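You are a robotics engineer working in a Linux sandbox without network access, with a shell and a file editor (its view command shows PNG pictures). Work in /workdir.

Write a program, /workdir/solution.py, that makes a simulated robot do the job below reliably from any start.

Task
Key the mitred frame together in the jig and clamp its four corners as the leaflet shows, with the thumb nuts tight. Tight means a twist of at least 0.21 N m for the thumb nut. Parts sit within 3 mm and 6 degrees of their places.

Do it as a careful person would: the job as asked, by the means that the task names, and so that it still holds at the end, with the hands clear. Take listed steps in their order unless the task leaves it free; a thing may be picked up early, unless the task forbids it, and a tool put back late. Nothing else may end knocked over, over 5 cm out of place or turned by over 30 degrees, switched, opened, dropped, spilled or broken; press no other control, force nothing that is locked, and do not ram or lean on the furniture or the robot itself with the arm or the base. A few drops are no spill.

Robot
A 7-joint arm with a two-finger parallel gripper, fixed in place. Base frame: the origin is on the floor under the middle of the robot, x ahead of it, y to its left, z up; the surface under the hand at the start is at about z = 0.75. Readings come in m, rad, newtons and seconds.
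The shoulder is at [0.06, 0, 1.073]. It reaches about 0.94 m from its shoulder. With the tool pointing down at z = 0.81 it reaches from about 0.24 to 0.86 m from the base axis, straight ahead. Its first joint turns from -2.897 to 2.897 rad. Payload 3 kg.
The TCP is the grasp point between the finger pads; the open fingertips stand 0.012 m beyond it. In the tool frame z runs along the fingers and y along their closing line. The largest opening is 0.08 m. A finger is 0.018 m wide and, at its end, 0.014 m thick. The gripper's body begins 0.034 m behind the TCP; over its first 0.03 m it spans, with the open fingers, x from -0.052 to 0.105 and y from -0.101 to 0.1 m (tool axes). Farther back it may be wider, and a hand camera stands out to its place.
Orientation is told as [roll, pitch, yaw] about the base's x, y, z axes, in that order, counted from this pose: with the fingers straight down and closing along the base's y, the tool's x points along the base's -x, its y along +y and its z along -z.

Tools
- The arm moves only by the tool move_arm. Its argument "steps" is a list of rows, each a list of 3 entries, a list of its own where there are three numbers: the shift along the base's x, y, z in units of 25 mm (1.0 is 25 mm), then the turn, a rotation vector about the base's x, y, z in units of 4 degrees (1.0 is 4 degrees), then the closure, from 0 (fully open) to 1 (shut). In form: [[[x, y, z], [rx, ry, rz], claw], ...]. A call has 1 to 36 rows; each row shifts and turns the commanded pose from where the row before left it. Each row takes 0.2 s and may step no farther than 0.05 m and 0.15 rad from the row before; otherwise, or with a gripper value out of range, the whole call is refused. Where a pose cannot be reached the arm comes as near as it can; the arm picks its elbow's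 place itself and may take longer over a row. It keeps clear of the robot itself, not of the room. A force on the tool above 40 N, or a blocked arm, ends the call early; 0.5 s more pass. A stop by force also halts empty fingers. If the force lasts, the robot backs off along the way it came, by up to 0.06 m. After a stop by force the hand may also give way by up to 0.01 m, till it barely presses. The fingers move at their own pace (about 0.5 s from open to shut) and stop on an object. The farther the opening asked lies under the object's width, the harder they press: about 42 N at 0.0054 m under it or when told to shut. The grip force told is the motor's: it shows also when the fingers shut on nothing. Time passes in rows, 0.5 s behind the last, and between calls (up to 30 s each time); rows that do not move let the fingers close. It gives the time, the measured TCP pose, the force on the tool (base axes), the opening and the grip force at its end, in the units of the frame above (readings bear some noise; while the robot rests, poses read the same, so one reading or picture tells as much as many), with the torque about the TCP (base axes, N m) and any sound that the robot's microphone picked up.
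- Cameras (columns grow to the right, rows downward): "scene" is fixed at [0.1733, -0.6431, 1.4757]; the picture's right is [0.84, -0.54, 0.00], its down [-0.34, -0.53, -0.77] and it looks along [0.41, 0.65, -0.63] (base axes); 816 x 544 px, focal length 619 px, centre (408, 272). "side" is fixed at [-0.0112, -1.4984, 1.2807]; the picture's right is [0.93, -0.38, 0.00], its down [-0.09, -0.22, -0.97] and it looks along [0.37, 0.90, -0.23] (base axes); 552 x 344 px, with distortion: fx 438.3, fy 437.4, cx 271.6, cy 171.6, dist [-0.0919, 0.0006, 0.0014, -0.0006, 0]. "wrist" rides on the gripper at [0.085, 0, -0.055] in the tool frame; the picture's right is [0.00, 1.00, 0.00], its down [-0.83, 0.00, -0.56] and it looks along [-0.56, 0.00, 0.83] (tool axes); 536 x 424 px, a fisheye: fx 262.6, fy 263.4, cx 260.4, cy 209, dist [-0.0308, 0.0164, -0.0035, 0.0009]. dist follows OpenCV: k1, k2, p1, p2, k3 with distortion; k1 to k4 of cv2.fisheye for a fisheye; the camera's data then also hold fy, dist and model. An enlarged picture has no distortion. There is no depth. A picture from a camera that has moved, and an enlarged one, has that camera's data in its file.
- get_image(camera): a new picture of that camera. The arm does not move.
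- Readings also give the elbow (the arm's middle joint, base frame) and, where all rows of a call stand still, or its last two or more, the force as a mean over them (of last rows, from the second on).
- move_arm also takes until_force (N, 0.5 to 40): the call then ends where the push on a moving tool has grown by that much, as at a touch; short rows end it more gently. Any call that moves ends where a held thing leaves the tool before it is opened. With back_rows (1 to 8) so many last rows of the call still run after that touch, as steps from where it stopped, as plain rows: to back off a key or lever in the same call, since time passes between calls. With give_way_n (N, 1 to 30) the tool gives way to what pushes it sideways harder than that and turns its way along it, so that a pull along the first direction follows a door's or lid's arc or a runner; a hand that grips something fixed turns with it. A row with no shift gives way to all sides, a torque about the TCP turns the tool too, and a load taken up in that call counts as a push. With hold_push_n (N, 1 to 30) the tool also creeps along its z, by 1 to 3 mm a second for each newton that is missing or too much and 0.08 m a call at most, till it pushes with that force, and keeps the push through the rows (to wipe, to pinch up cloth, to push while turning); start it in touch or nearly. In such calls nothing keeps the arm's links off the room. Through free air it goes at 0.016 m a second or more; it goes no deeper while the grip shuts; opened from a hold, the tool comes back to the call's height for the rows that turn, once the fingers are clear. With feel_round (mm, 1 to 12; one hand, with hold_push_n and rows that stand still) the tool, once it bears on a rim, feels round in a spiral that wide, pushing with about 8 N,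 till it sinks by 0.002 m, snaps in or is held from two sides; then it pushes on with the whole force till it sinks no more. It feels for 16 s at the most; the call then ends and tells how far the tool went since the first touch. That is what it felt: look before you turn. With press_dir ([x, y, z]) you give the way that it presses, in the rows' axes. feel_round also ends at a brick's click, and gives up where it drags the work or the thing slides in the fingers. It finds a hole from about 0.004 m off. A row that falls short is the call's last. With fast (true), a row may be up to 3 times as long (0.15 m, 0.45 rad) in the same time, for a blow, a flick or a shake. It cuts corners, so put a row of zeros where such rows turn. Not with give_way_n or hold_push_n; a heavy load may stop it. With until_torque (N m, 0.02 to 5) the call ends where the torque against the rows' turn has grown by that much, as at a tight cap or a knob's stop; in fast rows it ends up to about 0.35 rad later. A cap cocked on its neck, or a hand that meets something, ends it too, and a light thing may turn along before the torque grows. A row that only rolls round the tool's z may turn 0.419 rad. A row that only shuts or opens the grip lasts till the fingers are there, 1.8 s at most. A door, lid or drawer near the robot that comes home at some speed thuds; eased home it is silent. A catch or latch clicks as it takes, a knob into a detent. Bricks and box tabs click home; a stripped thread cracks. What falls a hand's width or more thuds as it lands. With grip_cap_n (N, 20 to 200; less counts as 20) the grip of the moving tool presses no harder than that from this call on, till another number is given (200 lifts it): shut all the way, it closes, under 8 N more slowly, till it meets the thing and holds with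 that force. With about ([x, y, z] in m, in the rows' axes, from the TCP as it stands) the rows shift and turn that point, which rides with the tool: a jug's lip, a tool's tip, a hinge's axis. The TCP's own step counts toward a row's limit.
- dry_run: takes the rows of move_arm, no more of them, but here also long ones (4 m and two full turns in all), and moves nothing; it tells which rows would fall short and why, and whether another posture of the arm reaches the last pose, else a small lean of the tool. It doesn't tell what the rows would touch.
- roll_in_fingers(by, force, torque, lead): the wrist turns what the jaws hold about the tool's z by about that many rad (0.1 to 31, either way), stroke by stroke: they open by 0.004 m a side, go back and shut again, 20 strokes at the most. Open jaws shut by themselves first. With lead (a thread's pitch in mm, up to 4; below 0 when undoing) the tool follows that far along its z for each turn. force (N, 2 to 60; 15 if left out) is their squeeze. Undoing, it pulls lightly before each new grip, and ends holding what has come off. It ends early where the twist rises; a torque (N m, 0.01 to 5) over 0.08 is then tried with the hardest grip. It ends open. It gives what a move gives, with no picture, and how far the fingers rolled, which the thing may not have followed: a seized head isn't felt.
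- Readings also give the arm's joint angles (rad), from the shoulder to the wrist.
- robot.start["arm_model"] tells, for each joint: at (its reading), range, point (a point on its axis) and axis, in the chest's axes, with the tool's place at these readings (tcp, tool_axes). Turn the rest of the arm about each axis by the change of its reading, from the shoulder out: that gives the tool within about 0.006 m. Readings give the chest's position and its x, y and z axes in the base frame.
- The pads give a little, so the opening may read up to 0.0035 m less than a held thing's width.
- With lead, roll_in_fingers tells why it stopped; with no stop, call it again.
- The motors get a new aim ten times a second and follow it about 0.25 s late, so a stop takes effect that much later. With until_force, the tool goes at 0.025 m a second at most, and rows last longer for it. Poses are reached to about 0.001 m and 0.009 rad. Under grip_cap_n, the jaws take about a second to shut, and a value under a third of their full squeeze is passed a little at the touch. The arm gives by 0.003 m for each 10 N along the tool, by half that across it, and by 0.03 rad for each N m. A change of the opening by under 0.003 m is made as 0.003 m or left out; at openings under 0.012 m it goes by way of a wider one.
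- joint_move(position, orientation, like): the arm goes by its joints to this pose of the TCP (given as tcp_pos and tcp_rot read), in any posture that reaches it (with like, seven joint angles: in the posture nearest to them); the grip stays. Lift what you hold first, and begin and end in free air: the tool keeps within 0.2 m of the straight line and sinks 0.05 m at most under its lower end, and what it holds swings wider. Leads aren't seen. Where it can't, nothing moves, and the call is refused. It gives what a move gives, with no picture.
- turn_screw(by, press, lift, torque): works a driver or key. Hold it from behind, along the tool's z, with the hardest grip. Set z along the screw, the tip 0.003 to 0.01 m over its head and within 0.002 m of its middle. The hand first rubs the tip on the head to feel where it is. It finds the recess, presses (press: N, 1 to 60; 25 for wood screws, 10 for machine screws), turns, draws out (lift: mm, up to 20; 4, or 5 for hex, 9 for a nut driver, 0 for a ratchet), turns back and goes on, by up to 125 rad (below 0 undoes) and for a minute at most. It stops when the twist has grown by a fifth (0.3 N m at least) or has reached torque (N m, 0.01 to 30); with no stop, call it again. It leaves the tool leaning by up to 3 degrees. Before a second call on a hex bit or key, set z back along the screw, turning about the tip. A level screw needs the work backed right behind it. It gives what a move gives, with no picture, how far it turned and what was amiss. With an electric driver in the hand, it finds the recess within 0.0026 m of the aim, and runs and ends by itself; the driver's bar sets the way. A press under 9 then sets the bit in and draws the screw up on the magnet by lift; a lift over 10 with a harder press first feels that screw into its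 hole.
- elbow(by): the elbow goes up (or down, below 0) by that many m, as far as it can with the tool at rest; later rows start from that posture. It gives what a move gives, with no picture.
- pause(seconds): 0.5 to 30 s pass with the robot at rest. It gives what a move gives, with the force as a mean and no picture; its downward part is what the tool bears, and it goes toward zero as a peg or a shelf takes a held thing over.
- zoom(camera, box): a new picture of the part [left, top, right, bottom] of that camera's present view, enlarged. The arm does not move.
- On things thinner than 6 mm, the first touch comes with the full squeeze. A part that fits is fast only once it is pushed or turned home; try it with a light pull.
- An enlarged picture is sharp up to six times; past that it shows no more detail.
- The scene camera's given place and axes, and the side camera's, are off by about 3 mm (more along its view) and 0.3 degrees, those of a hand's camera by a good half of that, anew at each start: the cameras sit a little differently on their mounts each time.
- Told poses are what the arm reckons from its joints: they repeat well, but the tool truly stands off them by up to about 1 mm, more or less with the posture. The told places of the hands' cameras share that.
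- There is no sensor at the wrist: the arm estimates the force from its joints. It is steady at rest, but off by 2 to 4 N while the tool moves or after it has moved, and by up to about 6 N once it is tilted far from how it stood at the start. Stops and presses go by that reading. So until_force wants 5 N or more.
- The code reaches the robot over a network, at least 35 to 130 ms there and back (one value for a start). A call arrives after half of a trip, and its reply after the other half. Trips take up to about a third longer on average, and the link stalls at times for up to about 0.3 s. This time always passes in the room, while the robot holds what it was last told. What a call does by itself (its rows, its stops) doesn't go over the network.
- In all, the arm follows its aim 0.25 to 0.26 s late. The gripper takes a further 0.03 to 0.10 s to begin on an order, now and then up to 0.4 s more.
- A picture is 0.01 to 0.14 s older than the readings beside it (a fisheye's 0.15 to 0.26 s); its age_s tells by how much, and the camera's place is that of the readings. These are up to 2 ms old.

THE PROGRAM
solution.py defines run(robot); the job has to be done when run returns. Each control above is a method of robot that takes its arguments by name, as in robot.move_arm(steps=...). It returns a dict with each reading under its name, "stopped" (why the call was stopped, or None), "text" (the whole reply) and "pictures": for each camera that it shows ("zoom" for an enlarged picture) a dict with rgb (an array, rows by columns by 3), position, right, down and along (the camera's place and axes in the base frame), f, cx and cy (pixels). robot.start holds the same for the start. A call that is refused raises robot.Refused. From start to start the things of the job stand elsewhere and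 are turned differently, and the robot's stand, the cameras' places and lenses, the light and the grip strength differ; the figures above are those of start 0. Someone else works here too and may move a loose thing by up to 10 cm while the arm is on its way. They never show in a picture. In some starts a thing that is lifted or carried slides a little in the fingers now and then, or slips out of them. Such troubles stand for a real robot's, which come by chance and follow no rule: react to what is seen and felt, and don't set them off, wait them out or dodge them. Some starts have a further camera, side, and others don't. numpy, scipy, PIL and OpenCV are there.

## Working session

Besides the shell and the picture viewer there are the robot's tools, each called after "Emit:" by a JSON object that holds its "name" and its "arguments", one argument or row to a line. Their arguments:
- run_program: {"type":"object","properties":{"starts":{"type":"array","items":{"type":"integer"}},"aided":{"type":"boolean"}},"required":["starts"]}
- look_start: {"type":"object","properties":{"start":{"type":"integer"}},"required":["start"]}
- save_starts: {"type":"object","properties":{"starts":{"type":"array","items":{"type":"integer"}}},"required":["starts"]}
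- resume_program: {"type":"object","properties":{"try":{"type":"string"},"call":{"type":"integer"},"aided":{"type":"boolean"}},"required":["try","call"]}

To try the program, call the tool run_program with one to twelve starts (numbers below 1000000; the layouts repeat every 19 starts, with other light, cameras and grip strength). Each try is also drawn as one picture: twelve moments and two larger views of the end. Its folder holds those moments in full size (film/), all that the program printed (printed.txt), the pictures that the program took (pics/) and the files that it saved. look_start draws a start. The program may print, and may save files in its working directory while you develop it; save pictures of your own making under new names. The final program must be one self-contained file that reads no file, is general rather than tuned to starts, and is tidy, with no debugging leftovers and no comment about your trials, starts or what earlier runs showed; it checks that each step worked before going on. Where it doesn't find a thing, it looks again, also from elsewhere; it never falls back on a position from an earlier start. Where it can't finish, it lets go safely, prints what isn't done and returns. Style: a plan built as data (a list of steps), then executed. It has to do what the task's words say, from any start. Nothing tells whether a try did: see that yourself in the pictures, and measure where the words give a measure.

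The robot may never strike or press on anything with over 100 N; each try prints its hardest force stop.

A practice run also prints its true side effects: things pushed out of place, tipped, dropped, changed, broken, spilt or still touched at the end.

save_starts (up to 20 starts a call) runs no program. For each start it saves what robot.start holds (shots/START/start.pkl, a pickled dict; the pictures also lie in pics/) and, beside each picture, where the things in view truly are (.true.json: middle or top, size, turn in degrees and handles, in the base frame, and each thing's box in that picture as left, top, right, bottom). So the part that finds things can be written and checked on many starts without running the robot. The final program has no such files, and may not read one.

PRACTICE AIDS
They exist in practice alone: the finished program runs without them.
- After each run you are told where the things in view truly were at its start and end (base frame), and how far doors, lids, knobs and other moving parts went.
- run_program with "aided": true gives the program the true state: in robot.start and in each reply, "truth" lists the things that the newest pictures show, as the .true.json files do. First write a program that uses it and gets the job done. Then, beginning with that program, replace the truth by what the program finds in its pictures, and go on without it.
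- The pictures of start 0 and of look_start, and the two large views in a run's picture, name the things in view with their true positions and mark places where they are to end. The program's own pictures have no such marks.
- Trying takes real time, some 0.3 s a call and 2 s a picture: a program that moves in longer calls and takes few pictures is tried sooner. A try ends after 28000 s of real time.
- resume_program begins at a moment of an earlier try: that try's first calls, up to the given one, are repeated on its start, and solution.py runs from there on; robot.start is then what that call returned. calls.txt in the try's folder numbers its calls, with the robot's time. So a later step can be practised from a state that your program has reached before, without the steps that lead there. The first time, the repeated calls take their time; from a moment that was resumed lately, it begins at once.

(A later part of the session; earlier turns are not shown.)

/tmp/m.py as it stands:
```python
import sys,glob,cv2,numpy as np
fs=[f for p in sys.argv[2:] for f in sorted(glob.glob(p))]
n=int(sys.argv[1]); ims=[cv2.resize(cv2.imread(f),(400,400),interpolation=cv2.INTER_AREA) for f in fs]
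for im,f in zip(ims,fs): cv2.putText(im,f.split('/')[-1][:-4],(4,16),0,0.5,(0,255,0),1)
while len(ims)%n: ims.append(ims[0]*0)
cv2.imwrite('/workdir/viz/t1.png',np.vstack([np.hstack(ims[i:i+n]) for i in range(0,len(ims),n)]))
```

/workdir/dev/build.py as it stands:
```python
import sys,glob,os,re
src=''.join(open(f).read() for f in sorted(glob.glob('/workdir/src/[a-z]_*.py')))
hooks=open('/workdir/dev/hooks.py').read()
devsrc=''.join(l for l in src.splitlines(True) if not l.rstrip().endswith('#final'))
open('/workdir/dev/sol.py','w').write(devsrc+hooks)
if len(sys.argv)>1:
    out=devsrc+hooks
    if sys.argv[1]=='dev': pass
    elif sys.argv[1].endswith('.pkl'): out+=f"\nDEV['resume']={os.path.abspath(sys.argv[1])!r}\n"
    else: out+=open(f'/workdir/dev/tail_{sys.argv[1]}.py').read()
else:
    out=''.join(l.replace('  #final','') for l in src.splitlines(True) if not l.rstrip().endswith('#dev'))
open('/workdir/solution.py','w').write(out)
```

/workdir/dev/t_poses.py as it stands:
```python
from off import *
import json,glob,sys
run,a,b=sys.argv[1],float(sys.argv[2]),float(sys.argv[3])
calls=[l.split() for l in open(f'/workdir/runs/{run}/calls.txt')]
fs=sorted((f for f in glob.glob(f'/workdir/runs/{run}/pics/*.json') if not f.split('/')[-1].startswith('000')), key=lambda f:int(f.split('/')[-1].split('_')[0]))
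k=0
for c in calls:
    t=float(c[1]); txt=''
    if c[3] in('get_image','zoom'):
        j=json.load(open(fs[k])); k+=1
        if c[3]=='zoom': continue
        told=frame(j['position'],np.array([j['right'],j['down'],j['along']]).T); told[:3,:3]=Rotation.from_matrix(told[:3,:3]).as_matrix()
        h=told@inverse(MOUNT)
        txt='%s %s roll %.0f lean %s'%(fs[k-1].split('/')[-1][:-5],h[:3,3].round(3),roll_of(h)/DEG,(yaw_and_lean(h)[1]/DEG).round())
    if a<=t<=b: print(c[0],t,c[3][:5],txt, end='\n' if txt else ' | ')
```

```bash
cd /workdir && sed -n 1520,1882p solution.py
```

```text
# --------------------------------------------------------------------------- doing the job

SURVEY = ((0.72, 0), (0.72, -0.35), (0.42, -0.35), (0.38, 0), (0.42, 0.37), (0.64, 0.37))
SURVEY_HEIGHT = TABLE + 0.29
LEAD = 1.25 * MM / (2 * np.pi)      # of the studs' thread, for each radian
THREAD = 7.5 * MM                   # how far a nut runs down once its thread has caught
NUT_OPENING = NUT.width + 20 * MM   # of the fingers, when they turn back round a nut
TWIST = 0.6                         # N m; tight means 0.21, and the rest allows for the wrist's rough reading


class Worker:
    def __init__(self, robot):
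        self.arm, self.bench = Arm(robot), Bench()
        self.eyes = Eyes(self.arm, self.bench)
        self.held = None        # the part in the hand, with its pose in the hand's axes
        self.goes = 0           # how often it may yet be tried in its place without a new grip
        self.unfound = 0        # how many things the last survey did not find
        self.begun = False      # whether the hand has been at any part

    # ---- getting about

    def mind_load(self):
        if self.held and (self.arm.opening < 6 * MM or "left the tool" in (self.arm.reading["stopped"] or "")):
            name, self.held = self.held.kind.name, None
            raise Setback(f"the {name} slipped out of the fingers")

    def go(self, *goals):
        arm = self.arm
        arrived = arm.move(*goals)
        self.mind_load()
        if not arrived:
            raise Setback(f"a move ended early ({arm.reading['stopped']})")
        if np.linalg.norm((arm.hand - goals[-1])[:3, 3]) > 8 * MM:
            arm.goal = arm.hand
            raise Setback("the arm fell short of its goal")

    def travel(self, goal):
        """Goes to a pose that is clear of everything, over or round what is in the way."""
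        arm, obstacles = self.arm, self.bench.obstacles()
        loads = [(np.eye(4), hand_boxes(arm.opening if self.held else FULL_OPENING))]
        if self.held:
            loads.append((self.held.pose, self.held.kind.shape.extents[None]))
        elif arm.wound_up:
            ahead = bearing(arm.goal[:3, 3]) / 2
            aloft = flat(0, 0, 0, ahead) @ hand_pose((0.47, 0, SURVEY_HEIGHT), roll_of(arm.goal) / 2)
            self.go(*plan_way(arm.goal, aloft, loads, obstacles))
            arm.unwind()
        self.go(*plan_way(arm.goal, goal, loads, obstacles))

    def come_down(self, hand, what):
        """Lowers the open fingers round something."""
        self.begun = True
        if not self.arm.feel_to(hand, 7):
            self.go(raised(self.arm.goal, 0.05))
            raise Setback(f"the fingers met something on the way down to the {what}")

    # ---- getting to know the table

    def find_jig(self):
        """Finds the jig, and learns from it how the hand's camera sits on its mount."""
        arm = self.arm
        jig = self.eyes.spot_jig()
        for x, y in SURVEY:
            if jig is None:
                self.go(at_height(arm.goal, SURVEY_HEIGHT), hand_pose((x, y, SURVEY_HEIGHT), 0))
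                jig = self.eyes.spot_jig()
        if jig is None:
            raise Setback("the jig is nowhere to be seen")
        views = []
        for yaw in np.array([180, 90, -90, 0]) * DEG:
            self.go(hand_pose(jig[:3, 3] + UP * 0.17, yaw + bearing(jig[:3, 3])))
            views.append(arm.look())
        jig, error = calibrate(views, jig)
        if support_of(views, [(JIG, jig)]) < 0.4:
            raise Setback("the pictures of the jig do not agree")
        self.bench.jig, arm.camera_error = jig, arm.camera_error @ error

    def survey(self):
        """Looks over the table until everything is accounted for: first from over the hand, then from elsewhere."""
        arm, bench, start = self.arm, self.bench, self.arm.goal
        arm.set_opening(FULL_OPENING)
        lookouts = [hand_pose((x, y + bench.jig[1, 3], SURVEY_HEIGHT), 0) for x, y in SURVEY]
        if self.begun:
            here = drawn_in(hand_pose([*start[:2, 3], SURVEY_HEIGHT], 0))
            lookouts = [here, *sorted(lookouts, key=lambda lookout: np.linalg.norm(lookout - here))]
        examined = []
        for change in (np.eye(4), flat(0, 0, 0.07, -1.2), flat(0, 0, 0.07, 1.2)):
            tops = []
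            for lookout in (lookout @ change for lookout in lookouts):
                if bench.missing() and ease_of(lookout) > 0:
                    self.travel(lookout)
                    tops.append(self.eyes.take_stock())
                    self.clear_doubts()
            oddities = [oddity for top in tops for oddity in bench.oddities(top)]
            oddities.sort(key=lambda oddity: np.linalg.norm(oddity[0] - start[:3, 3]) - 40 * min(oddity[2], 12 * MM))
            limit = len(examined) + 4
            for spot, colour, _ in oddities:
                kinds = [kind for kind in KINDS if kind in bench.lacking() and kind.colour == colour]
                if kinds and len(examined) < limit and all(np.linalg.norm(spot - old) > 0.025 for old in examined):
                    examined.append(spot)
                    self.examine(spot, kinds)
        self.unfound = bench.missing()

    def clear_doubts(self):
        """Examines the parts that have turned up since the work began, for they may have tumbled."""
        bench = self.bench
        for part in [part for part in bench.loose if part.doubtful]:
            part.doubtful = False
            if self.begun:
                bench.loose.remove(part)
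                self.examine(part.middle, [kind for kind in KINDS if kind.colour == part.kind.colour
                                           and kind in [part.kind, *bench.lacking()]])

    def examine(self, spot, kinds):
        """Looks at a spot from three sides for a part that has tipped over or lies on something."""
        size = max(kind.shape.radius for kind in kinds)
        tops, views = [], []
        self.arm.set_opening(FULL_OPENING)
        for roll in np.array([-75, 45, 165]) * DEG:
            hand = vantage(hand_pose(spot + UP * (0.08 + size), bearing(spot) + roll), self.bench.obstacles())
            if hand is not None:
                self.travel(hand)
                tops.append(self.eyes.from_above())
                views.append(self.arm.zoom([spot, spot + UP * 0.025], size + 0.03))
        part = make_out(tops, views, spot, kinds, self.bench)
        if part:
            self.bench.loose.append(part)

    # ---- picking up and putting down

    def working_grip(self, slot, parts):
        """The best grip on one of the parts with which it can go straight into the slot; None if there is none."""
        bench, place, grips = self.bench, self.bench.jig @ slot.place, []
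        for part in parts:
            obstacles = bench.obstacles(but=part)
            if bench.on_stud(part, slot):
                hand = shifted(free_stroke(place, obstacles)[0], (part.pose - place)[:3, 3])
                return Grip(part, hand, NUT.width, NUT.width + 5 * MM, 0, opening=NUT_OPENING)
            if part.kind is slot.kind and bench.stands(part):
                grips.append(best_grip(working_grips(part), obstacles,
                                       lambda grip: best_place(slot.kind, place, grip.hold, obstacles)[0]))
        return max(filter(None, grips), key=lambda grip: grip.merit, default=None)

    def carrying_grip(self, parts):
        """The best grip on one of the parts with which it can be moved elsewhere; None if there is none."""
        grips = [best_grip(rough_grips(part), self.bench.obstacles(but=part)) for part in parts]
        return max(filter(None, grips), key=lambda grip: grip.merit, default=None)

    def pick(self, grip, choose_again):
        """Takes hold of a part after a close look at it and at what is round it."""
        arm, part, name = self.arm, grip.part, grip.part.kind.name
        arm.set_opening(grip.opening)
        self.travel(raised(grip.hand, 0.055))
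        self.eyes.take_stock(near=0.26)
        if part not in self.bench.loose or not self.eyes.pin_down(part):
            raise Setback(f"the {name} is not where it was")
        before, grip = grip, choose_again()
        if grip is None:
            raise Setback(f"the {name} cannot be gripped as it lies")
        arm.set_opening(grip.opening)
        if abs(grip.hold - before.hold).max() > 1e-3:
            self.travel(raised(grip.hand, 0.055))
        part.tried += (grip.hold,)
        self.go(raised(grip.hand, 0.03))
        if not self.eyes.still_there(part, arm.look()):
            raise Setback(f"the {name} is not where it was")
        self.go(raised(grip.hand, 0.03))
        self.come_down(grip.hand, name)
        pose = inverse(arm.hand) @ grip.hand @ inverse(grip.hold)
        arm.grip(0)
        self.bench.loose.remove(part)
        if not grip.width - 6 * MM < arm.opening < grip.breadth + 4 * MM:
            self.let_go()
            raise Setback(f"the fingers missed the {name}")
        self.held, self.goes = Part(part.kind, pose), 0

    def put_down(self):
        """Sets the held part on a free spot within easy reach, as nearly upright as its grip allows."""
        arm, kind, hold = self.arm, self.held.kind, inverse(self.held.pose)
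        pose = free_spot(self.bench, self.held, arm.opening, arm.goal)
        if pose is None:
            raise Setback(f"there is no room to put the {kind.name} down")
        self.held.tried += (pose,)
        self.travel(raised(pose @ hold, 0.035))
        arm.feel_to(raised(pose @ hold, -6 * MM))
        self.let_go()
        self.examine(carry(pose, kind.shape.middle), [kind])

    def let_go(self):
        """Opens the fingers a little, draws them out along their length and lifts the hand."""
        self.held = None
        self.arm.grip(self.arm.opening + 8 * MM)
        clear = self.arm.goal @ frame((0, 0, -0.035))
        self.go(clear, raised(clear, 0.025))

    def drag(self, part, hand, shift):
        """Draws a part along the table, with the shut fingers pressing lightly on its top."""
        arm = self.arm
        self.travel(raised(hand, 0.05))
        arm.grip(0)
        self.bench.loose.remove(part)
        if not arm.feel_to(raised(hand, -8 * MM)):
            arm.run(between(arm.goal, shifted(arm.goal, shift), 2 * MM), hold_push_n=5, press_dir=(-UP).tolist())
        arm.goal = arm.hand
        self.go(raised(arm.goal, 0.05))
        self.examine(part.middle + shift, [part.kind])

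    def free_one(self, parts):
        """Moves one of the parts, or else a neighbour, for a better grip; tells whether there was a way to."""
        grip = self.carrying_grip(parts) or self.carrying_grip(self.bench.neighbours(parts))
        if grip:
            self.pick(grip, lambda: self.carrying_grip([grip.part]))
            self.put_down()
            return True
        for part in parts:
            way = best_drag(part, self.bench)
            if way:
                self.drag(part, *way)
                return True
        return False

    def fetch(self, slot):
        """Gets a part for the slot into the hand. What lies on the jig comes first."""
        bench = self.bench
        for _ in range(6):
            self.clear_doubts()
            self.unfound = min(self.unfound, bench.missing())
            if bench.missing() > self.unfound or not bench.stock(slot.kind):
                self.survey()
            for parts in ([part for part in bench.loose if bench.over_plate(part.middle)], bench.stock(slot.kind)):
                grip = self.working_grip(slot, parts)
                if grip:
                    self.pick(grip, lambda: self.working_grip(slot, [grip.part]))
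                    self.goes = 2
                    return
                if self.free_one(parts):
                    break
            else:
                break
        for part in bench.stock(slot.kind):
            part.doubtful = True
        raise Setback(f"no {slot.kind.name} " + ("can be gripped" if bench.stock(slot.kind) else "is to be seen"))

    def take(self, slot):
        """Has a part for the slot in the hand. One that is held already is kept if it is worth another go."""
        if self.held:
            self.eyes.find_held(self.arm.look(), self.held)
            if self.held.support < 0.5 or not self.goes:
                self.put_down()
        if not self.held:
            self.fetch(slot)
        self.goes -= 1

    # ---- fitting

    def sight(self, place, jig, doubt):
        """Where the held part and the jig are, from the same pictures; gives (hand, part, jig)."""
        arm, bench, shape = self.arm, self.bench, self.held.kind.shape
        place = jig @ place
        views = [arm.look()]
        if shape.radius < 0.05:
            views.append(arm.zoom([carry(at, shape.corners) for at in (arm.hand @ self.held.pose, place)], 12 * MM))
        pose = self.eyes.find_held(views[-1], self.held)
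        marks = [(JIG, jig), *((slot.kind.shape, jig @ at) for slot, at in bench.fitted.items())]
        hiders = [(shape, pose), (STUDS, jig)]
        shift, _ = fit(views, marks, place, leeway(1.5, 1.5, 0.4, 0.03, 0.03, 0.3) * doubt, hiders)
        return views[0].hand, pose, shift @ jig

    def line_up(self, slot, place):
        """Brings the held part from high above to just over its place; gives the hand's height with the part home."""
        corners, jig = slot.kind.shape.corners, self.bench.jig
        for share, doubt in ((1, 1), (1, 0.1), (0.7, 0.03), (0.5, 0.03), (0.5, 0.03), (0, 0.03)):
            hand, pose, jig = self.sight(place, jig, doubt)
            if self.held.support < 0.5:
                raise Setback(f"it is not clear how the {slot.kind.name} sits in the fingers")
            over, pivot = raised(jig @ place, slot.rim + 5 * MM), frame(pose[:3, 3])
            move = np.r_[(over - pose)[:3, 3], turn_between(pose, over)]
            if np.linalg.norm(move[3:5]) < 0.5 * DEG:
                move[3:5] = 0
            shifts = carry(nudge(pivot, move) @ pose, corners) - carry(pose, corners)
            miss = np.linalg.norm(shifts[:, :2], axis=1).max()
            if (miss * share < slot.play and abs(move[2]) < 3 * MM) or not share:
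                return hand[2, 3] - (pose - jig @ place)[2, 3]
            self.go(nudge(pivot, move * share) @ hand)

    def lower(self, slot, home):
        """Lets the held part down into its place, feeling round for the way in wherever it stops short."""
        arm = self.arm
        arm.feel_to(raised(arm.goal, home - 4 * MM - arm.hand[2, 3]))
        self.mind_load()
        before = np.inf
        while home + slot.short < arm.hand[2, 3] < before - 1.5 * MM:
            before = arm.hand[2, 3]
            arm.run([], rest=2, hold_push_n=10, feel_round=3)
            arm.goal = arm.hand
            self.mind_load()
        if arm.hand[2, 3] > home + slot.short:
            self.give_up(slot, f"the {slot.kind.name} does not go into its place")

    def give_up(self, slot, why):
        """Lifts the held part off its place again."""
        self.go(raised(self.arm.goal, slot.rim + 10 * MM))
        raise Setback(why)

    def place(self, slot, place):
        """Sets the held part in its place, which is given in the jig's axes."""
        self.travel(raised(self.bench.jig @ place, slot.rim + 50 * MM) @ inverse(self.held.pose))
        self.lower(slot, self.line_up(slot, place))

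    def confirm(self, slot):
        """Sees, if need be from two more sides, that a fitted part sits as it should."""
        bench = self.bench
        over = carry(bench.jig, slot.place[:3, 3]) + UP * 0.1
        for roll in (None, 0, 120 * DEG):
            hand = None if roll is None else vantage(hand_pose(over, bearing(over) + roll), bench.obstacles())
            if hand is not None:
                self.travel(hand)
            if self.eyes.in_place(slot):
                return
        if slot.kind is not NUT:    # whether a nut is still on its stud, the next grip on it tells
            del bench.fitted[slot]
        raise Setback(f"the {slot.kind.name} does not sit in its place")

    def fit_part(self, slot):
        bench = self.bench
        if slot not in bench.fitted:
            self.take(slot)
            _, pose = best_place(slot.kind, bench.jig @ slot.place, inverse(self.held.pose), bench.obstacles())
            place = inverse(bench.jig) @ pose
            self.place(slot, place)
            bench.fitted[slot] = place
            self.let_go()
        self.confirm(slot)

    def fit_nut(self, slot):
        """Sets a nut on the slot's stud, unless one has dropped onto it, and screws it tight."""
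        bench = self.bench
        if slot not in bench.fitted:
            self.take(slot)
        home, stroke = free_stroke(bench.jig @ slot.place, bench.obstacles(but=slot))
        if slot not in bench.fitted:
            place = flat(*slot.place[:3, 3], yaw_of(home @ self.held.pose) - yaw_of(bench.jig))
            if not bench.on_stud(Part(NUT, self.arm.hand @ self.held.pose), slot):
                self.place(slot, place)
            self.start_thread(slot, stroke)
            bench.fitted[slot] = raised(place, THREAD - stroke * LEAD)
            self.let_go()
        self.run_down(slot, home, stroke)
        self.confirm(slot)

    def start_thread(self, slot, stroke):
        """Turns the held nut under a light push, and tries with a light pull whether its thread has caught."""
        arm = self.arm
        arm.roll(-stroke, 12 * DEG, hold_push_n=6)
        arm.goal = before = arm.hand
        arm.run(between(before, raised(before, 9 * MM), 1.5 * MM, ease=False), rest=2, until_force=15)
        self.mind_load()
        if arm.hand[2, 3] - before[2, 3] > 1.5 * MM:
            self.give_up(slot, "the nut's thread did not catch")

    def run_down(self, slot, home, stroke):
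```

```bash
cd /workdir && dev/py dev/t_poses.py 048_start246 405 545; echo; sed -n 315,385p runs/048_start246/calls.txt | tr '\n' '|'
```

```text
296 405.7 move_  | 297 405.8 get_i 336_wrist [0.42  0.076 0.83 ] roll -9 lean [ 0. -0.  0.]
299 407.4 move_  | 300 407.5 get_i 339_wrist [0.418 0.075 0.808] roll -9 lean [0. 0. 0.]
301 408.8 move_  | 302 411.1 move_  | 303 413.0 move_  | 304 416.4 move_  | 305 416.6 get_i 345_wrist [0.563 0.286 0.885] roll -75 lean [-0.  0.  0.]
307 418.9 move_  | 308 419.0 get_i 348_wrist [0.562 0.284 0.84 ] roll -75 lean [-0.  0.  0.]
310 420.9 move_  | 311 421.0 get_i 351_wrist [0.563 0.284 0.84 ] roll -75 lean [-0.  0.  0.]
313 422.8 move_  | 314 423.0 get_i 354_wrist [0.563 0.283 0.84 ] roll -75 lean [-0.  0.  0.]
316 424.7 move_  | 317 424.9 get_i 357_wrist [0.562 0.284 0.84 ] roll -75 lean [-0.  0.  0.]
319 428.9 move_  | 320 429.9 move_  | 321 431.4 move_  | 322 431.5 get_i 362_wrist [0.562 0.283 0.854] roll -75 lean [0. 0. 0.]
324 440.3 move_  | 325 440.7 get_i 366_wrist [ 0.916 -0.172  0.831] roll 159 lean [-19. -30.   0.]
327 448.6 move_  | 328 449.9 move_  | 329 450.0 get_i 370_wrist [ 0.914 -0.17   0.805] roll -21 lean [-16. -25.   0.]
330 451.3 move_  | 331 453.5 move_  | 332 455.0 move_  | 333 458.9 move_  | 334 461.8 move_  | 335 463.1 move_  | 336 464.5 move_  | 337 468.4 move_  | 338 468.5 get_i 380_wrist [ 0.61  -0.297  0.885] roll -75 lean [0. 0. 0.]
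340 473.7 move_  | 341 473.9 get_i 383_wrist [ 0.61  -0.299  0.886] roll 45 lean [-0. -0.  0.]
343 479.1 move_  | 344 479.3 get_i 386_wrist [ 0.61  -0.297  0.886] roll 165 lean [0. 0. 0.]
346 482.4 move_  | 347 482.5 get_i 389_wrist [ 0.615 -0.302  0.832] roll 168 lean [0. 0. 0.]
349 484.1 move_  | 350 484.2 get_i 392_wrist [ 0.615 -0.303  0.807] roll 169 lean [0. 0. 0.]
351 485.4 move_  | 352 487.7 move_  | 353 489.2 move_  | 354 493.9 move_  | 355 494.1 get_i 398_wrist [0.561 0.019 0.887] roll 43 lean [0. 0. 0.]
357 496.3 move_  | 358 496.5 get_i 401_wrist [0.562 0.018 0.842] roll 43 lean [0. 0. 0.]
360 498.3 move_  | 361 498.4 get_i 404_wrist [0.562 0.018 0.841] roll 43 lean [0. 0. 0.]
363 502.4 move_  | 364 503.5 move_  | 365 504.9 move_  | 366 505.1 get_i 409_wrist [0.562 0.018 0.855] roll 43 lean [0. 0. 0.]
368 509.5 move_  | 369 509.6 get_i 412_wrist [ 0.795 -0.186  0.821] roll -15 lean [0. 0. 0.]
371 511.2 move_  | 372 511.4 get_i 415_wrist [ 0.798 -0.189  0.797] roll -15 lean [-0. -0.  0.]
373 512.6 move_  | 374 514.9 move_  | 375 515.9 move_  | 376 524.0 move_  | 377 525.0 move_  | 378 525.1 get_i 422_wrist [0.773 0.286 0.875] roll 175 lean [ 0. -0.  0.]
380 527.4 move_  | 381 527.6 get_i 425_wrist [0.77  0.287 0.831] roll 175 lean [ 0. -0.  0.]
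383 529.5 move_  | 384 539.0 move_  | 385 544.0 move_  | 
315 423.1 s zoom|316 424.7 s move_arm|317 424.9 s get_image|318 425.0 s zoom|319 428.9 s move_arm|320 429.9 s move_arm|321 431.4 s move_arm|322 431.5 s get_image|323 431.7 s zoom|324 440.3 s move_arm|325 440.7 s get_image|326 440.9 s zoom|327 448.6 s move_arm|328 449.9 s move_arm|329 450.0 s get_image|330 451.3 s move_arm|331 453.5 s move_arm|332 455.0 s move_arm|333 458.9 s move_arm|334 461.8 s move_arm|335 463.1 s move_arm|336 464.5 s move_arm|337 468.4 s move_arm|338 468.5 s get_image|339 468.7 s zoom|340 473.7 s move_arm|341 473.9 s get_image|342 474.1 s zoom|343 479.1 s move_arm|344 479.3 s get_image|345 479.4 s zoom|346 482.4 s move_arm|347 482.5 s get_image|348 482.7 s zoom|349 484.1 s move_arm|350 484.2 s get_image|351 485.4 s move_arm|352 487.7 s move_arm|353 489.2 s move_arm|354 493.9 s move_arm|355 494.1 s get_image|356 494.2 s zoom|357 496.3 s move_arm|358 496.5 s get_image|359 496.6 s zoom|360 498.3 s move_arm|361 498.4 s get_image|362 498.6 s zoom|363 502.4 s move_arm|364 503.5 s move_arm|365 504.9 s move_arm|366 505.1 s get_image|367 505.2 s zoom|368 509.5 s move_arm|369 509.6 s get_image|370 509.9 s zoom|371 511.2 s move_arm|372 511.4 s get_image|373 512.6 s move_arm|374 514.9 s move_arm|375 515.9 s move_arm|376 524.0 s move_arm|377 525.0 s move_arm|378 525.1 s get_image|379 525.3 s zoom|380 527.4 s move_arm|381 527.6 s get_image|382 527.7 s zoom|383 529.5 s move_arm|384 539.0 s move_arm|385 544.0 s move_arm|
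```

```bash
cd /workdir && dev/py dev/t_poses.py 048_start246 524 620; echo; ls runs/048_start246/film
```

```text
376 524.0 move_  | 377 525.0 move_  | 378 525.1 get_i 422_wrist [0.773 0.286 0.875] roll 175 lean [ 0. -0.  0.]
380 527.4 move_  | 381 527.6 get_i 425_wrist [0.77  0.287 0.831] roll 175 lean [ 0. -0.  0.]
383 529.5 move_  | 384 539.0 move_  | 385 544.0 move_  | 386 546.3 move_  | 387 547.7 move_  | 388 549.1 move_  | 389 557.2 move_  | 390 558.2 move_  | 392 559.7 move_  | 393 562.0 move_  | 394 563.0 move_  | 395 566.8 move_  | 396 568.6 move_  | 397 571.6 move_  | 398 572.8 move_  | 399 574.4 move_  | 400 578.2 move_  | 401 580.0 move_  | 402 583.1 move_  | 403 584.3 move_  | 404 585.9 move_  | 405 589.7 move_  | 406 591.2 move_  | 407 594.3 move_  | 408 595.5 move_  | 409 596.6 move_  | 410 600.4 move_  | 411 602.2 move_  | 412 605.2 move_  | 413 606.5 move_  | 414 608.0 move_  | 415 611.8 move_  | 416 613.6 move_  | 417 616.9 move_  | 418 618.1 move_  | 419 619.6 move_  | 
00_0s.png
01_42s.png
02_90s.png
03_130s.png
04_184s.png
05_287s.png
06_411s.png
07_638s.png
08_747s.png
09_873s.png
10_1073s.png
11_1235s.png
```

```bash
cd /workdir && dev/py dev/t_poses.py 048_start246 325 405; echo; echo; dev/py dev/t_poses.py 042_start222 590 680 | head -40; grep -l "fell short" runs/0[34]*/printed.txt | while read f; do echo $f; grep "fell short" $f; done
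```

```text
247 329.1 move_  | 248 329.3 get_i 284_wrist [ 0.716 -0.145  0.832] roll -55 lean [0. 0. 0.]
251 331.3 move_  | 252 331.4 get_i 288_wrist [ 0.717 -0.145  0.807] roll -55 lean [-0. -0.  0.]
253 332.7 move_  | 254 334.9 move_  | 255 336.5 move_  | 256 341.8 move_  | 257 341.9 get_i 294_wrist [0.769 0.284 0.884] roll 23 lean [ 0. -0.  0.]
259 344.0 move_  | 260 344.1 get_i 297_wrist [0.769 0.284 0.841] roll 23 lean [ 0. -0.  0.]
262 345.8 move_  | 263 345.9 get_i 300_wrist [0.769 0.284 0.841] roll 23 lean [ 0. -0.  0.]
265 347.6 move_  | 266 347.7 get_i 303_wrist [0.768 0.283 0.84 ] roll 23 lean [ 0. -0.  0.]
268 350.5 move_  | 269 368.9 move_  | 270 370.8 move_  | 271 372.2 move_  | 272 372.3 get_i 310_wrist [0.766 0.295 0.85 ] roll 22 lean [1. 0. 0.]
274 377.6 move_  | 275 377.7 get_i 313_wrist [ 0.739 -0.269  0.832] roll 95 lean [-0. -0.  0.]
277 379.3 move_  | 278 379.5 get_i 316_wrist [ 0.739 -0.268  0.807] roll 96 lean [0. 0. 0.]
279 380.8 move_  | 280 383.0 move_  | 281 384.5 move_  | 282 388.5 move_  | 283 388.6 get_i 322_wrist [0.769 0.017 0.886] roll 133 lean [ 0. -1.  0.]
285 390.9 move_  | 286 391.0 get_i 325_wrist [0.768 0.02  0.841] roll 133 lean [ 1. -0.  0.]
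288 392.8 move_  | 289 392.9 get_i 328_wrist [0.768 0.019 0.841] roll 133 lean [ 1. -0.  0.]
291 397.0 move_  | 292 398.0 move_  | 293 399.4 move_  | 294 399.6 get_i 333_wrist [0.767 0.018 0.855] roll 133 lean [ 0. -1.  0.]


360 591.7 move_  | 361 591.8 get_i 399_wrist [ 0.735 -0.051  0.866] roll -41 lean [-1. -0.  0.]
363 593.6 move_  | 364 593.6 get_i 402_wrist [ 0.735 -0.052  0.822] roll -41 lean [-1. -0.  0.]
366 596.1 move_  | 367 597.0 move_  | 368 598.4 move_  | 369 598.4 get_i 407_wrist [ 0.734 -0.051  0.859] roll -41 lean [-1. -0.  0.]
371 601.9 move_  | 372 602.0 get_i 410_wrist [ 0.466 -0.107  0.836] roll -6 lean [-0.  0.  0.]
375 603.7 move_  | 376 603.8 get_i 414_wrist [ 0.464 -0.107  0.812] roll -6 lean [ 0. -0.  0.]
377 604.9 move_  | 378 607.1 move_  | 379 608.0 move_  | 380 614.2 move_  | 381 614.3 get_i 420_wrist [0.59  0.15  0.866] roll 118 lean [-0. -0.  0.]
383 616.1 move_  | 384 616.2 get_i 423_wrist [0.59  0.152 0.822] roll 119 lean [0. 0. 0.]
386 617.5 move_  | 387 617.6 get_i 426_wrist [0.59  0.152 0.821] roll 119 lean [0. 0. 0.]
389 619.9 move_  | 390 621.2 move_  | 391 622.5 move_  | 392 622.6 get_i 431_wrist [0.59  0.152 0.859] roll 119 lean [0. 0. 0.]
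394 628.2 move_  | 395 628.3 get_i 434_wrist [ 0.864 -0.363  0.829] roll 164 lean [-26. -30.   0.]
397 630.4 move_  | 398 630.4 get_i 437_wrist [ 0.865 -0.363  0.804] roll 164 lean [-26. -30.   0.]
399 631.6 move_  | 400 633.7 move_  | 401 634.7 move_  | 402 639.9 move_  | 403 642.7 move_  | 404 643.6 move_  | 405 645.0 move_  | 406 651.1 move_  | 407 651.2 get_i 447_wrist [ 0.581 -0.371  0.864] roll -75 lean [0. 0. 0.]
409 656.3 move_  | 410 656.3 get_i 450_wrist [ 0.581 -0.371  0.866] roll 45 lean [0. 0. 0.]
412 661.4 move_  | 413 661.4 get_i 453_wrist [ 0.58  -0.371  0.863] roll 165 lean [0. 0. 0.]
415 668.8 move_  | 416 668.8 get_i 456_wrist [ 0.581 -0.371  0.837] roll -15 lean [0. 0. 0.]
418 670.2 move_  | 419 670.3 get_i 459_wrist [ 0.581 -0.371  0.811] roll -15 lean [-0. -0.  0.]
420 671.4 move_  | 421 673.6 move_  | 422 674.5 move_  | 423 676.1 move_  | 424 679.2 move_  | 425 679.3 get_i 465_wrist [ 0.582 -0.328  1.041] roll 32 lean [-0. -0.  0.]
runs/031_start45/printed.txt
screw on the near right thumb nut: the arm fell short of its goal
screw on the near right thumb nut: the arm fell short of its goal
screw on the near right thumb nut: the arm fell short of its goal
screw on the near right thumb nut: the arm fell short of its goal
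screw on the near right thumb nut: the arm fell short of its goal
screw on the near right thumb nut: the arm fell short of its goal
screw on the near right thumb nut: the arm fell short of its goal
screw on the near right thumb nut: the arm fell short of its goal
screw on the near right thumb nut: the arm fell short of its goal
screw on the near right thumb nut: the arm fell short of its goal
move clear: the arm fell short of its goal
move clear: the arm fell short of its goal
move clear: the arm fell short of its goal
runs/033_start60/printed.txt
fit the far long moulding: the arm fell short of its goal
runs/042_start222/printed.txt
fit the far left hold-down: the arm fell short of its goal
fit the near left hold-down: the arm fell short of its goal
runs/048_start246/printed.txt
fit the far left hold-down: the arm fell short of its goal
```

```bash
cd /workdir && ls runs/048_start246/pics | grep -E "^(29[4-9]|30[0-9]|31[0-2])_.*png"; python3 /tmp/m.py 3 'runs/048_start246/pics/295_zoom.png' 'runs/048_start246/pics/298_zoom.png' 'runs/048_start246/pics/301_zoom.png' 'runs/048_start246/pics/304_zoom.png' 'runs/048_start246/pics/310_wrist.png' 'runs/048_start246/pics/311_zoom.png'
cat > solution.py <<'EOF'
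def run(robot):
    print('A', robot.start['text'])
    r = robot.move_arm(steps=[[[0,0,0],[0,0,0],1.0]]*2, hold_push_n=10, feel_round=3)
    print('B', r['text'])
    r = robot.move_arm(steps=[[[0,0,0],[0,0,0],1-(r['gripper_width']+0.008)/0.08]])
    print('C', r['text'])
    r = robot.move_arm(steps=[[[0,0,0],[0,0,0],1-(r['gripper_width'])/0.08]]*2)
    print('D', r['text'])
EOF
```

```text
294_wrist.png
295_zoom.png
297_wrist.png
298_zoom.png
300_wrist.png
301_zoom.png
303_wrist.png
304_zoom.png
310_wrist.png
311_zoom.png
```

View /workdir/viz/t1.png

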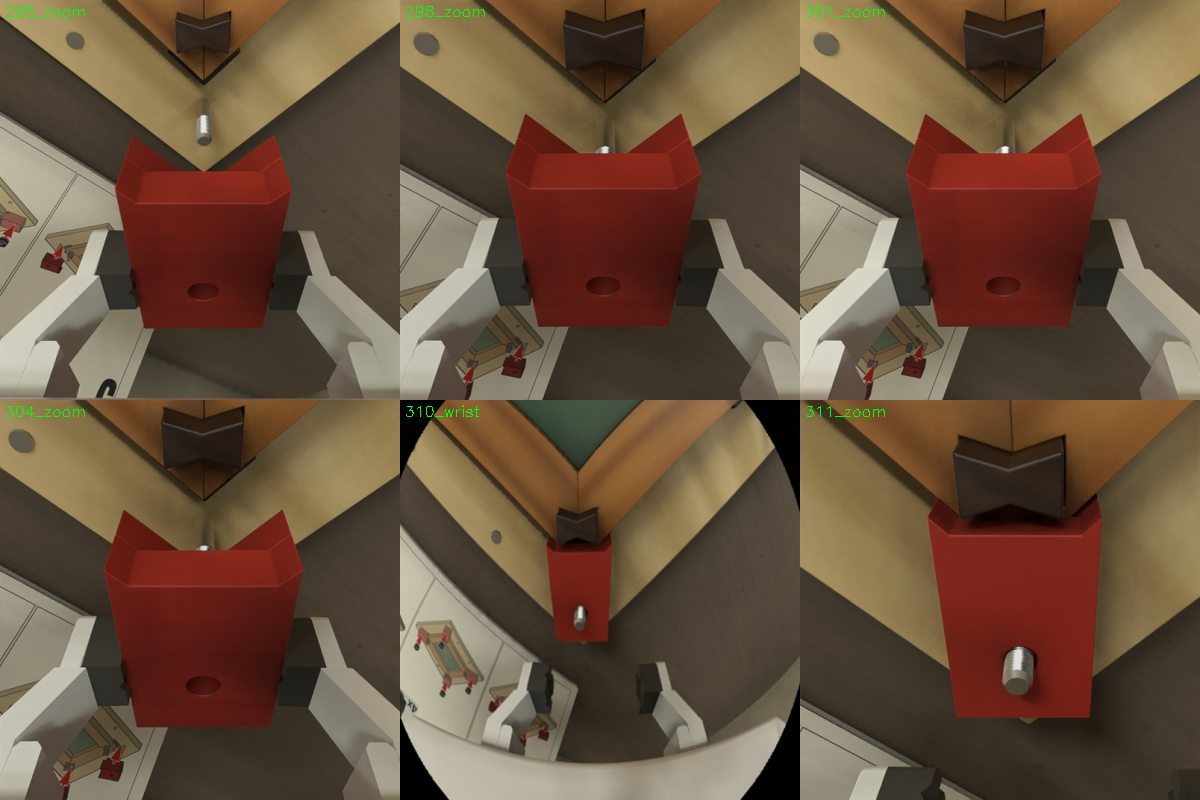

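Emit:
{"name": "resume_program", "arguments": {
  "try": "048_start246",
  "call": 268,
  "aided": true
}}

```text
start 246: the program ran to its end; ended at 372 s after 3 calls; force stops 0; side effects: none; picture: runs/049_start246/film.png
truly, at the start (base frame, m): long mitred moulding middle [0.706, 0.37, 0.759], turned 174.0 degrees; short mitred moulding middle [0.683, 0.523, 0.759], turned -4.0 degrees; long mitred moulding middle [0.676, 0.444, 0.759], turned 3.0 degrees; short mitred moulding middle [0.583, 0.673, 0.759], turned -70.0 degrees; butterfly key middle [0.443, -0.089, 0.764], turned 21.0 degrees; corner hold-down middle [0.424, 0.074, 0.765], turned 3.0 degrees; butterfly key middle [0.842, 0.044, 0.764], turned -60.0 degrees; corner hold-down middle [0.74, -0.265, 0.765], turned 74.0 degrees; butterfly key middle [0.667, -0.043, 0.764], turned 161.0 degrees; corner hold-down middle [0.93, -0.182, 0.765], turned 148.0 degrees; butterfly key middle [0.527, -0.059, 0.764], turned -145.0 degrees; corner hold-down middle [0.715, -0.141, 0.765], turned 113.0 degrees; thumb nut middle [0.647, -0.181, 0.759], turned -74.0 degrees; thumb nut middle [0.831, -0.062, 0.759], turned -8.0 degrees; thumb nut middle [0.797, -0.19, 0.759], turned 91.0 degrees; thumb nut middle [0.467, -0.158, 0.759], turned -92.0 degrees
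truly, at the end (base frame, m): long mitred moulding middle [0.737, 0.15, 0.777], turned 90.0 degrees; short mitred moulding middle [0.665, 0.252, 0.777], turned 180.0 degrees; long mitred moulding middle [0.593, 0.15, 0.777], turned -90.0 degrees; short mitred moulding middle [0.665, 0.048, 0.777], turned 0.0 degrees; butterfly key middle [0.737, 0.048, 0.782], turned 45.0 degrees; corner hold-down middle [0.424, 0.074, 0.765], turned 3.0 degrees; butterfly key middle [0.593, 0.252, 0.782], turned -135.0 degrees; corner hold-down middle [0.74, -0.265, 0.765], turned 74.0 degrees; butterfly key middle [0.593, 0.048, 0.782], turned 135.0 degrees; corner hold-down middle [0.93, -0.182, 0.765], turned 148.0 degrees; butterfly key middle [0.737, 0.251, 0.782], turned -45.0 degrees; corner hold-down middle [0.764, 0.28, 0.783], turned -135.0 degrees; thumb nut middle [0.647, -0.181, 0.759], turned -74.0 degrees; thumb nut middle [0.831, -0.062, 0.759], turned -8.0 degrees; thumb nut middle [0.797, -0.19, 0.759], turned 91.0 degrees; thumb nut middle [0.467, -0.158, 0.759], turned -92.0 degrees
A time_s: 350.5
tcp_pos: [0.7671, 0.2832, 0.8143]
tcp_rot: [-0.002, -0.012, 0.782]
contact_force: [2.9, 1.9, -2.5]
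wrist_torque: [0.01, 0.23, 0.17]
gripper_width: 0.0397
gripper_force: 40.0
joint angles: [0.449, 1.0, -0.103, 1.189, 0.112, 0.946, -0.454]
elbow: [0.3431, 0.1272, 1.174]
joints allow a turn about the tool's z of: [2.793, -3.491]
chest position: [0.0001, 0.0, 1.073]
chest axes: [[1.0, 0.0, -0.0001], [0.0, 1.0, -0.0001], [0.0001, 0.0001, 1.0]]
stopped in row 9: the force on the tool changed by as much as was asked; the commanded pose now lies on the row's line, as far along as the tool got
B time_s: 368.9
tcp_pos: [0.7681, 0.2845, 0.795]
tcp_rot: [0.0, -0.004, 0.773]
contact_force: [0.5, -17.0, 8.6]
mean force: [1.43, -0.7, 4.97]
wrist_torque: [0.02, 0.45, 0.05]
gripper_width: 0.0397
gripper_force: 39.9
joint angles: [0.438, 1.052, -0.087, 1.143, 0.094, 0.948, -0.433]
elbow: [0.3481, 0.1271, 1.1579]
joints allow a turn about the tool's z of: [2.793, -3.491]
the tool went since the first touch: [0.0008, 0.0014, 0.0]
chest position: [-0.0003, -0.0005, 1.073]
chest axes: [[1.0, 0.0, 0.0003], [0.0, 1.0, 0.0005], [-0.0003, -0.0005, 1.0]]
C time_s: 370.8
tcp_pos: [0.7682, 0.2844, 0.795]
tcp_rot: [0.002, -0.004, 0.773]
contact_force: [0.7, -1.1, -1.2]
mean force: [0.7, -1.14, -1.06]
wrist_torque: [-0.07, 0.31, -0.03]
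gripper_width: 0.0479
gripper_force: 0.1
joint angles: [0.438, 1.051, -0.087, 1.147, 0.096, 0.946, -0.435]
elbow: [0.348, 0.1271, 1.1591]
joints allow a turn about the tool's z of: [2.793, -3.491]
chest position: [0.0, -0.0001, 1.073]
chest axes: [[1.0, 0.0, 0.0], [0.0, 1.0, 0.0], [0.0, 0.0, 1.0]]
D time_s: 371.8
tcp_pos: [0.7682, 0.2844, 0.7951]
tcp_rot: [0.002, -0.004, 0.773]
contact_force: [0.7, -1.1, -1.2]
mean force: [0.7, -1.11, -1.21]
wrist_torque: [-0.08, 0.32, -0.03]
gripper_width: 0.0479
gripper_force: 0.0
joint angles: [0.438, 1.051, -0.087, 1.147, 0.096, 0.946, -0.435]
elbow: [0.348, 0.1271, 1.1591]
joints allow a turn about the tool's z of: [2.793, -3.491]
chest position: [0.0, -0.0001, 1.073]
chest axes: [[1.0, 0.0, 0.0], [0.0, 1.0, 0.0], [0.0, 0.0, 1.0]]
```

```bash
cd /workdir && cat > solution.py <<'EOF'
def show(n, r):
    print(n, r['time_s'], r['tcp_pos'], r['tcp_rot'], r['contact_force'], r['gripper_width'], r['stopped'], [l for l in r['text'].splitlines() if ':' not in l or 'short' in l or 'row' in l])
def run(robot):
    show('A', robot.start)
    r = robot.move_arm(steps=[[[0,0,0],[0,0,0],1.0]]*2, hold_push_n=10, feel_round=3)
    show('B', r)
    c = 1-(r['gripper_width']+0.008)/0.08
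    r = robot.move_arm(steps=[[[0,0,0],[0,0,0],c]])
    show('C', r)
    r = robot.move_arm(steps=[[[0,0,1.4],[0,0,0],c], [[0,0,1.0],[0,0,0],c]] + [[[0,0,0],[0,0,0],c]]*2)
    show('D', r)
    r = robot.move_arm(steps=[[[0,0,0],[0,0,0],c]]*2)
    show('E', r)
EOF
```

```text
(no output)
```

Emit:
{"name": "resume_program", "arguments": {
  "try": "048_start246",
  "call": 268
}}

```text
start 246: the program ran to its end; ended at 373 s after 4 calls; force stops 0; side effects: none; picture: runs/050_start246/film.png
truly, at the start (base frame, m): long mitred moulding middle [0.706, 0.37, 0.759], turned 174.0 degrees; short mitred moulding middle [0.683, 0.523, 0.759], turned -4.0 degrees; long mitred moulding middle [0.676, 0.444, 0.759], turned 3.0 degrees; short mitred moulding middle [0.583, 0.673, 0.759], turned -70.0 degrees; butterfly key middle [0.443, -0.089, 0.764], turned 21.0 degrees; corner hold-down middle [0.424, 0.074, 0.765], turned 3.0 degrees; butterfly key middle [0.842, 0.044, 0.764], turned -60.0 degrees; corner hold-down middle [0.74, -0.265, 0.765], turned 74.0 degrees; butterfly key middle [0.667, -0.043, 0.764], turned 161.0 degrees; corner hold-down middle [0.93, -0.182, 0.765], turned 148.0 degrees; butterfly key middle [0.527, -0.059, 0.764], turned -145.0 degrees; corner hold-down middle [0.715, -0.141, 0.765], turned 113.0 degrees; thumb nut middle [0.647, -0.181, 0.759], turned -74.0 degrees; thumb nut middle [0.831, -0.062, 0.759], turned -8.0 degrees; thumb nut middle [0.797, -0.19, 0.759], turned 91.0 degrees; thumb nut middle [0.467, -0.158, 0.759], turned -92.0 degrees
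truly, at the end (base frame, m): long mitred moulding middle [0.737, 0.15, 0.777], turned 90.0 degrees; short mitred moulding middle [0.665, 0.252, 0.777], turned 180.0 degrees; long mitred moulding middle [0.593, 0.15, 0.777], turned -90.0 degrees; short mitred moulding middle [0.665, 0.048, 0.777], turned 0.0 degrees; butterfly key middle [0.737, 0.048, 0.782], turned 45.0 degrees; corner hold-down middle [0.424, 0.074, 0.765], turned 3.0 degrees; butterfly key middle [0.593, 0.252, 0.782], turned -135.0 degrees; corner hold-down middle [0.74, -0.265, 0.765], turned 74.0 degrees; butterfly key middle [0.593, 0.048, 0.782], turned 135.0 degrees; corner hold-down middle [0.93, -0.182, 0.765], turned 148.0 degrees; butterfly key middle [0.737, 0.251, 0.782], turned -45.0 degrees; corner hold-down middle [0.763, 0.279, 0.783], turned -136.0 degrees; thumb nut middle [0.647, -0.181, 0.759], turned -74.0 degrees; thumb nut middle [0.831, -0.062, 0.759], turned -8.0 degrees; thumb nut middle [0.797, -0.19, 0.759], turned 91.0 degrees; thumb nut middle [0.467, -0.158, 0.759], turned -92.0 degrees
A 350.5 [0.7671, 0.2832, 0.8143] [-0.002, -0.012, 0.782] [2.9, 1.9, -2.5] 0.0397 stopped in row 9: the force on the tool changed by as much as was asked; the commanded pose now lies on the row's line, as far along as the tool got ["stopped in row 9: the force on the tool changed by as much as was asked; the commanded pose now lies on the row's line, as far along as the tool got"]
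B 368.9 [0.7681, 0.2845, 0.795] [0.0, -0.004, 0.773] [0.5, -17.0, 8.6] 0.0397 None []
C 370.8 [0.7682, 0.2844, 0.795] [0.002, -0.004, 0.773] [0.7, -1.1, -1.2] 0.0479 None []
D 372.2 [0.7654, 0.2943, 0.8509] [0.01, -0.004, 0.782] [0.9, -1.0, -1.5] 0.0479 None []
E 373.2 [0.7654, 0.2942, 0.8508] [0.01, -0.004, 0.782] [0.9, -1.1, -1.4] 0.0479 None []
```

```bash
cd /workdir && python3 dev/build.py dev && cat dev/lg
```

```text
#!/bin/bash
# lg run from to [width] [exclude]
grep -v "patch\|still${5:+\\|$5}" /workdir/runs/$1/log.txt | awk -v a=$2 -v b=$3 '$1>=a && $1<=b' | cut -c1-${4:-200}
```

Emit:
{"name": "run_program", "arguments": {
  "starts": [246]
}}

```text
start 246: the program ran to its end; ended at 1254 s after 785 calls; force stops 0; side effects: none; picture: runs/051_start246/film.png
truly, at the start (base frame, m): long mitred moulding middle [0.706, 0.37, 0.759], turned 174.0 degrees; short mitred moulding middle [0.683, 0.523, 0.759], turned -4.0 degrees; long mitred moulding middle [0.676, 0.444, 0.759], turned 3.0 degrees; short mitred moulding middle [0.583, 0.673, 0.759], turned -70.0 degrees; butterfly key middle [0.443, -0.089, 0.764], turned 21.0 degrees; corner hold-down middle [0.424, 0.074, 0.765], turned 3.0 degrees; butterfly key middle [0.842, 0.044, 0.764], turned -60.0 degrees; corner hold-down middle [0.74, -0.265, 0.765], turned 74.0 degrees; butterfly key middle [0.667, -0.043, 0.764], turned 161.0 degrees; corner hold-down middle [0.93, -0.182, 0.765], turned 148.0 degrees; butterfly key middle [0.527, -0.059, 0.764], turned -145.0 degrees; corner hold-down middle [0.715, -0.141, 0.765], turned 113.0 degrees; thumb nut middle [0.647, -0.181, 0.759], turned -74.0 degrees; thumb nut middle [0.831, -0.062, 0.759], turned -8.0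 degrees; thumb nut middle [0.797, -0.19, 0.759], turned 91.0 degrees; thumb nut middle [0.467, -0.158, 0.759], turned -92.0 degrees
truly, at the end (base frame, m): long mitred moulding middle [0.737, 0.15, 0.777], turned 90.0 degrees; short mitred moulding middle [0.665, 0.252, 0.777], turned 180.0 degrees; long mitred moulding middle [0.593, 0.15, 0.777], turned -90.0 degrees; short mitred moulding middle [0.665, 0.048, 0.777], turned 0.0 degrees; butterfly key middle [0.737, 0.048, 0.782], turned 45.0 degrees; corner hold-down middle [0.566, 0.28, 0.783], turned -45.0 degrees; butterfly key middle [0.593, 0.252, 0.782], turned -135.0 degrees; corner hold-down middle [0.765, 0.02, 0.783], turned 135.0 degrees; butterfly key middle [0.593, 0.048, 0.782], turned 135.0 degrees; corner hold-down middle [0.565, 0.021, 0.783], turned 44.0 degrees; butterfly key middle [0.737, 0.252, 0.782], turned -45.0 degrees; corner hold-down middle [0.765, 0.279, 0.783], turned -134.0 degrees; thumb nut middle [0.559, 0.014, 0.807], turned 64.0 degrees; thumb nut middle [0.771, 0.014, 0.807], turned 141.0 degrees; thumb nut middle [0.771, 0.286, 0.807], turned -75.0 degrees; thumb nut middle [0.559, 0.286, 0.807], turned 55.0 degrees
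Done.
```

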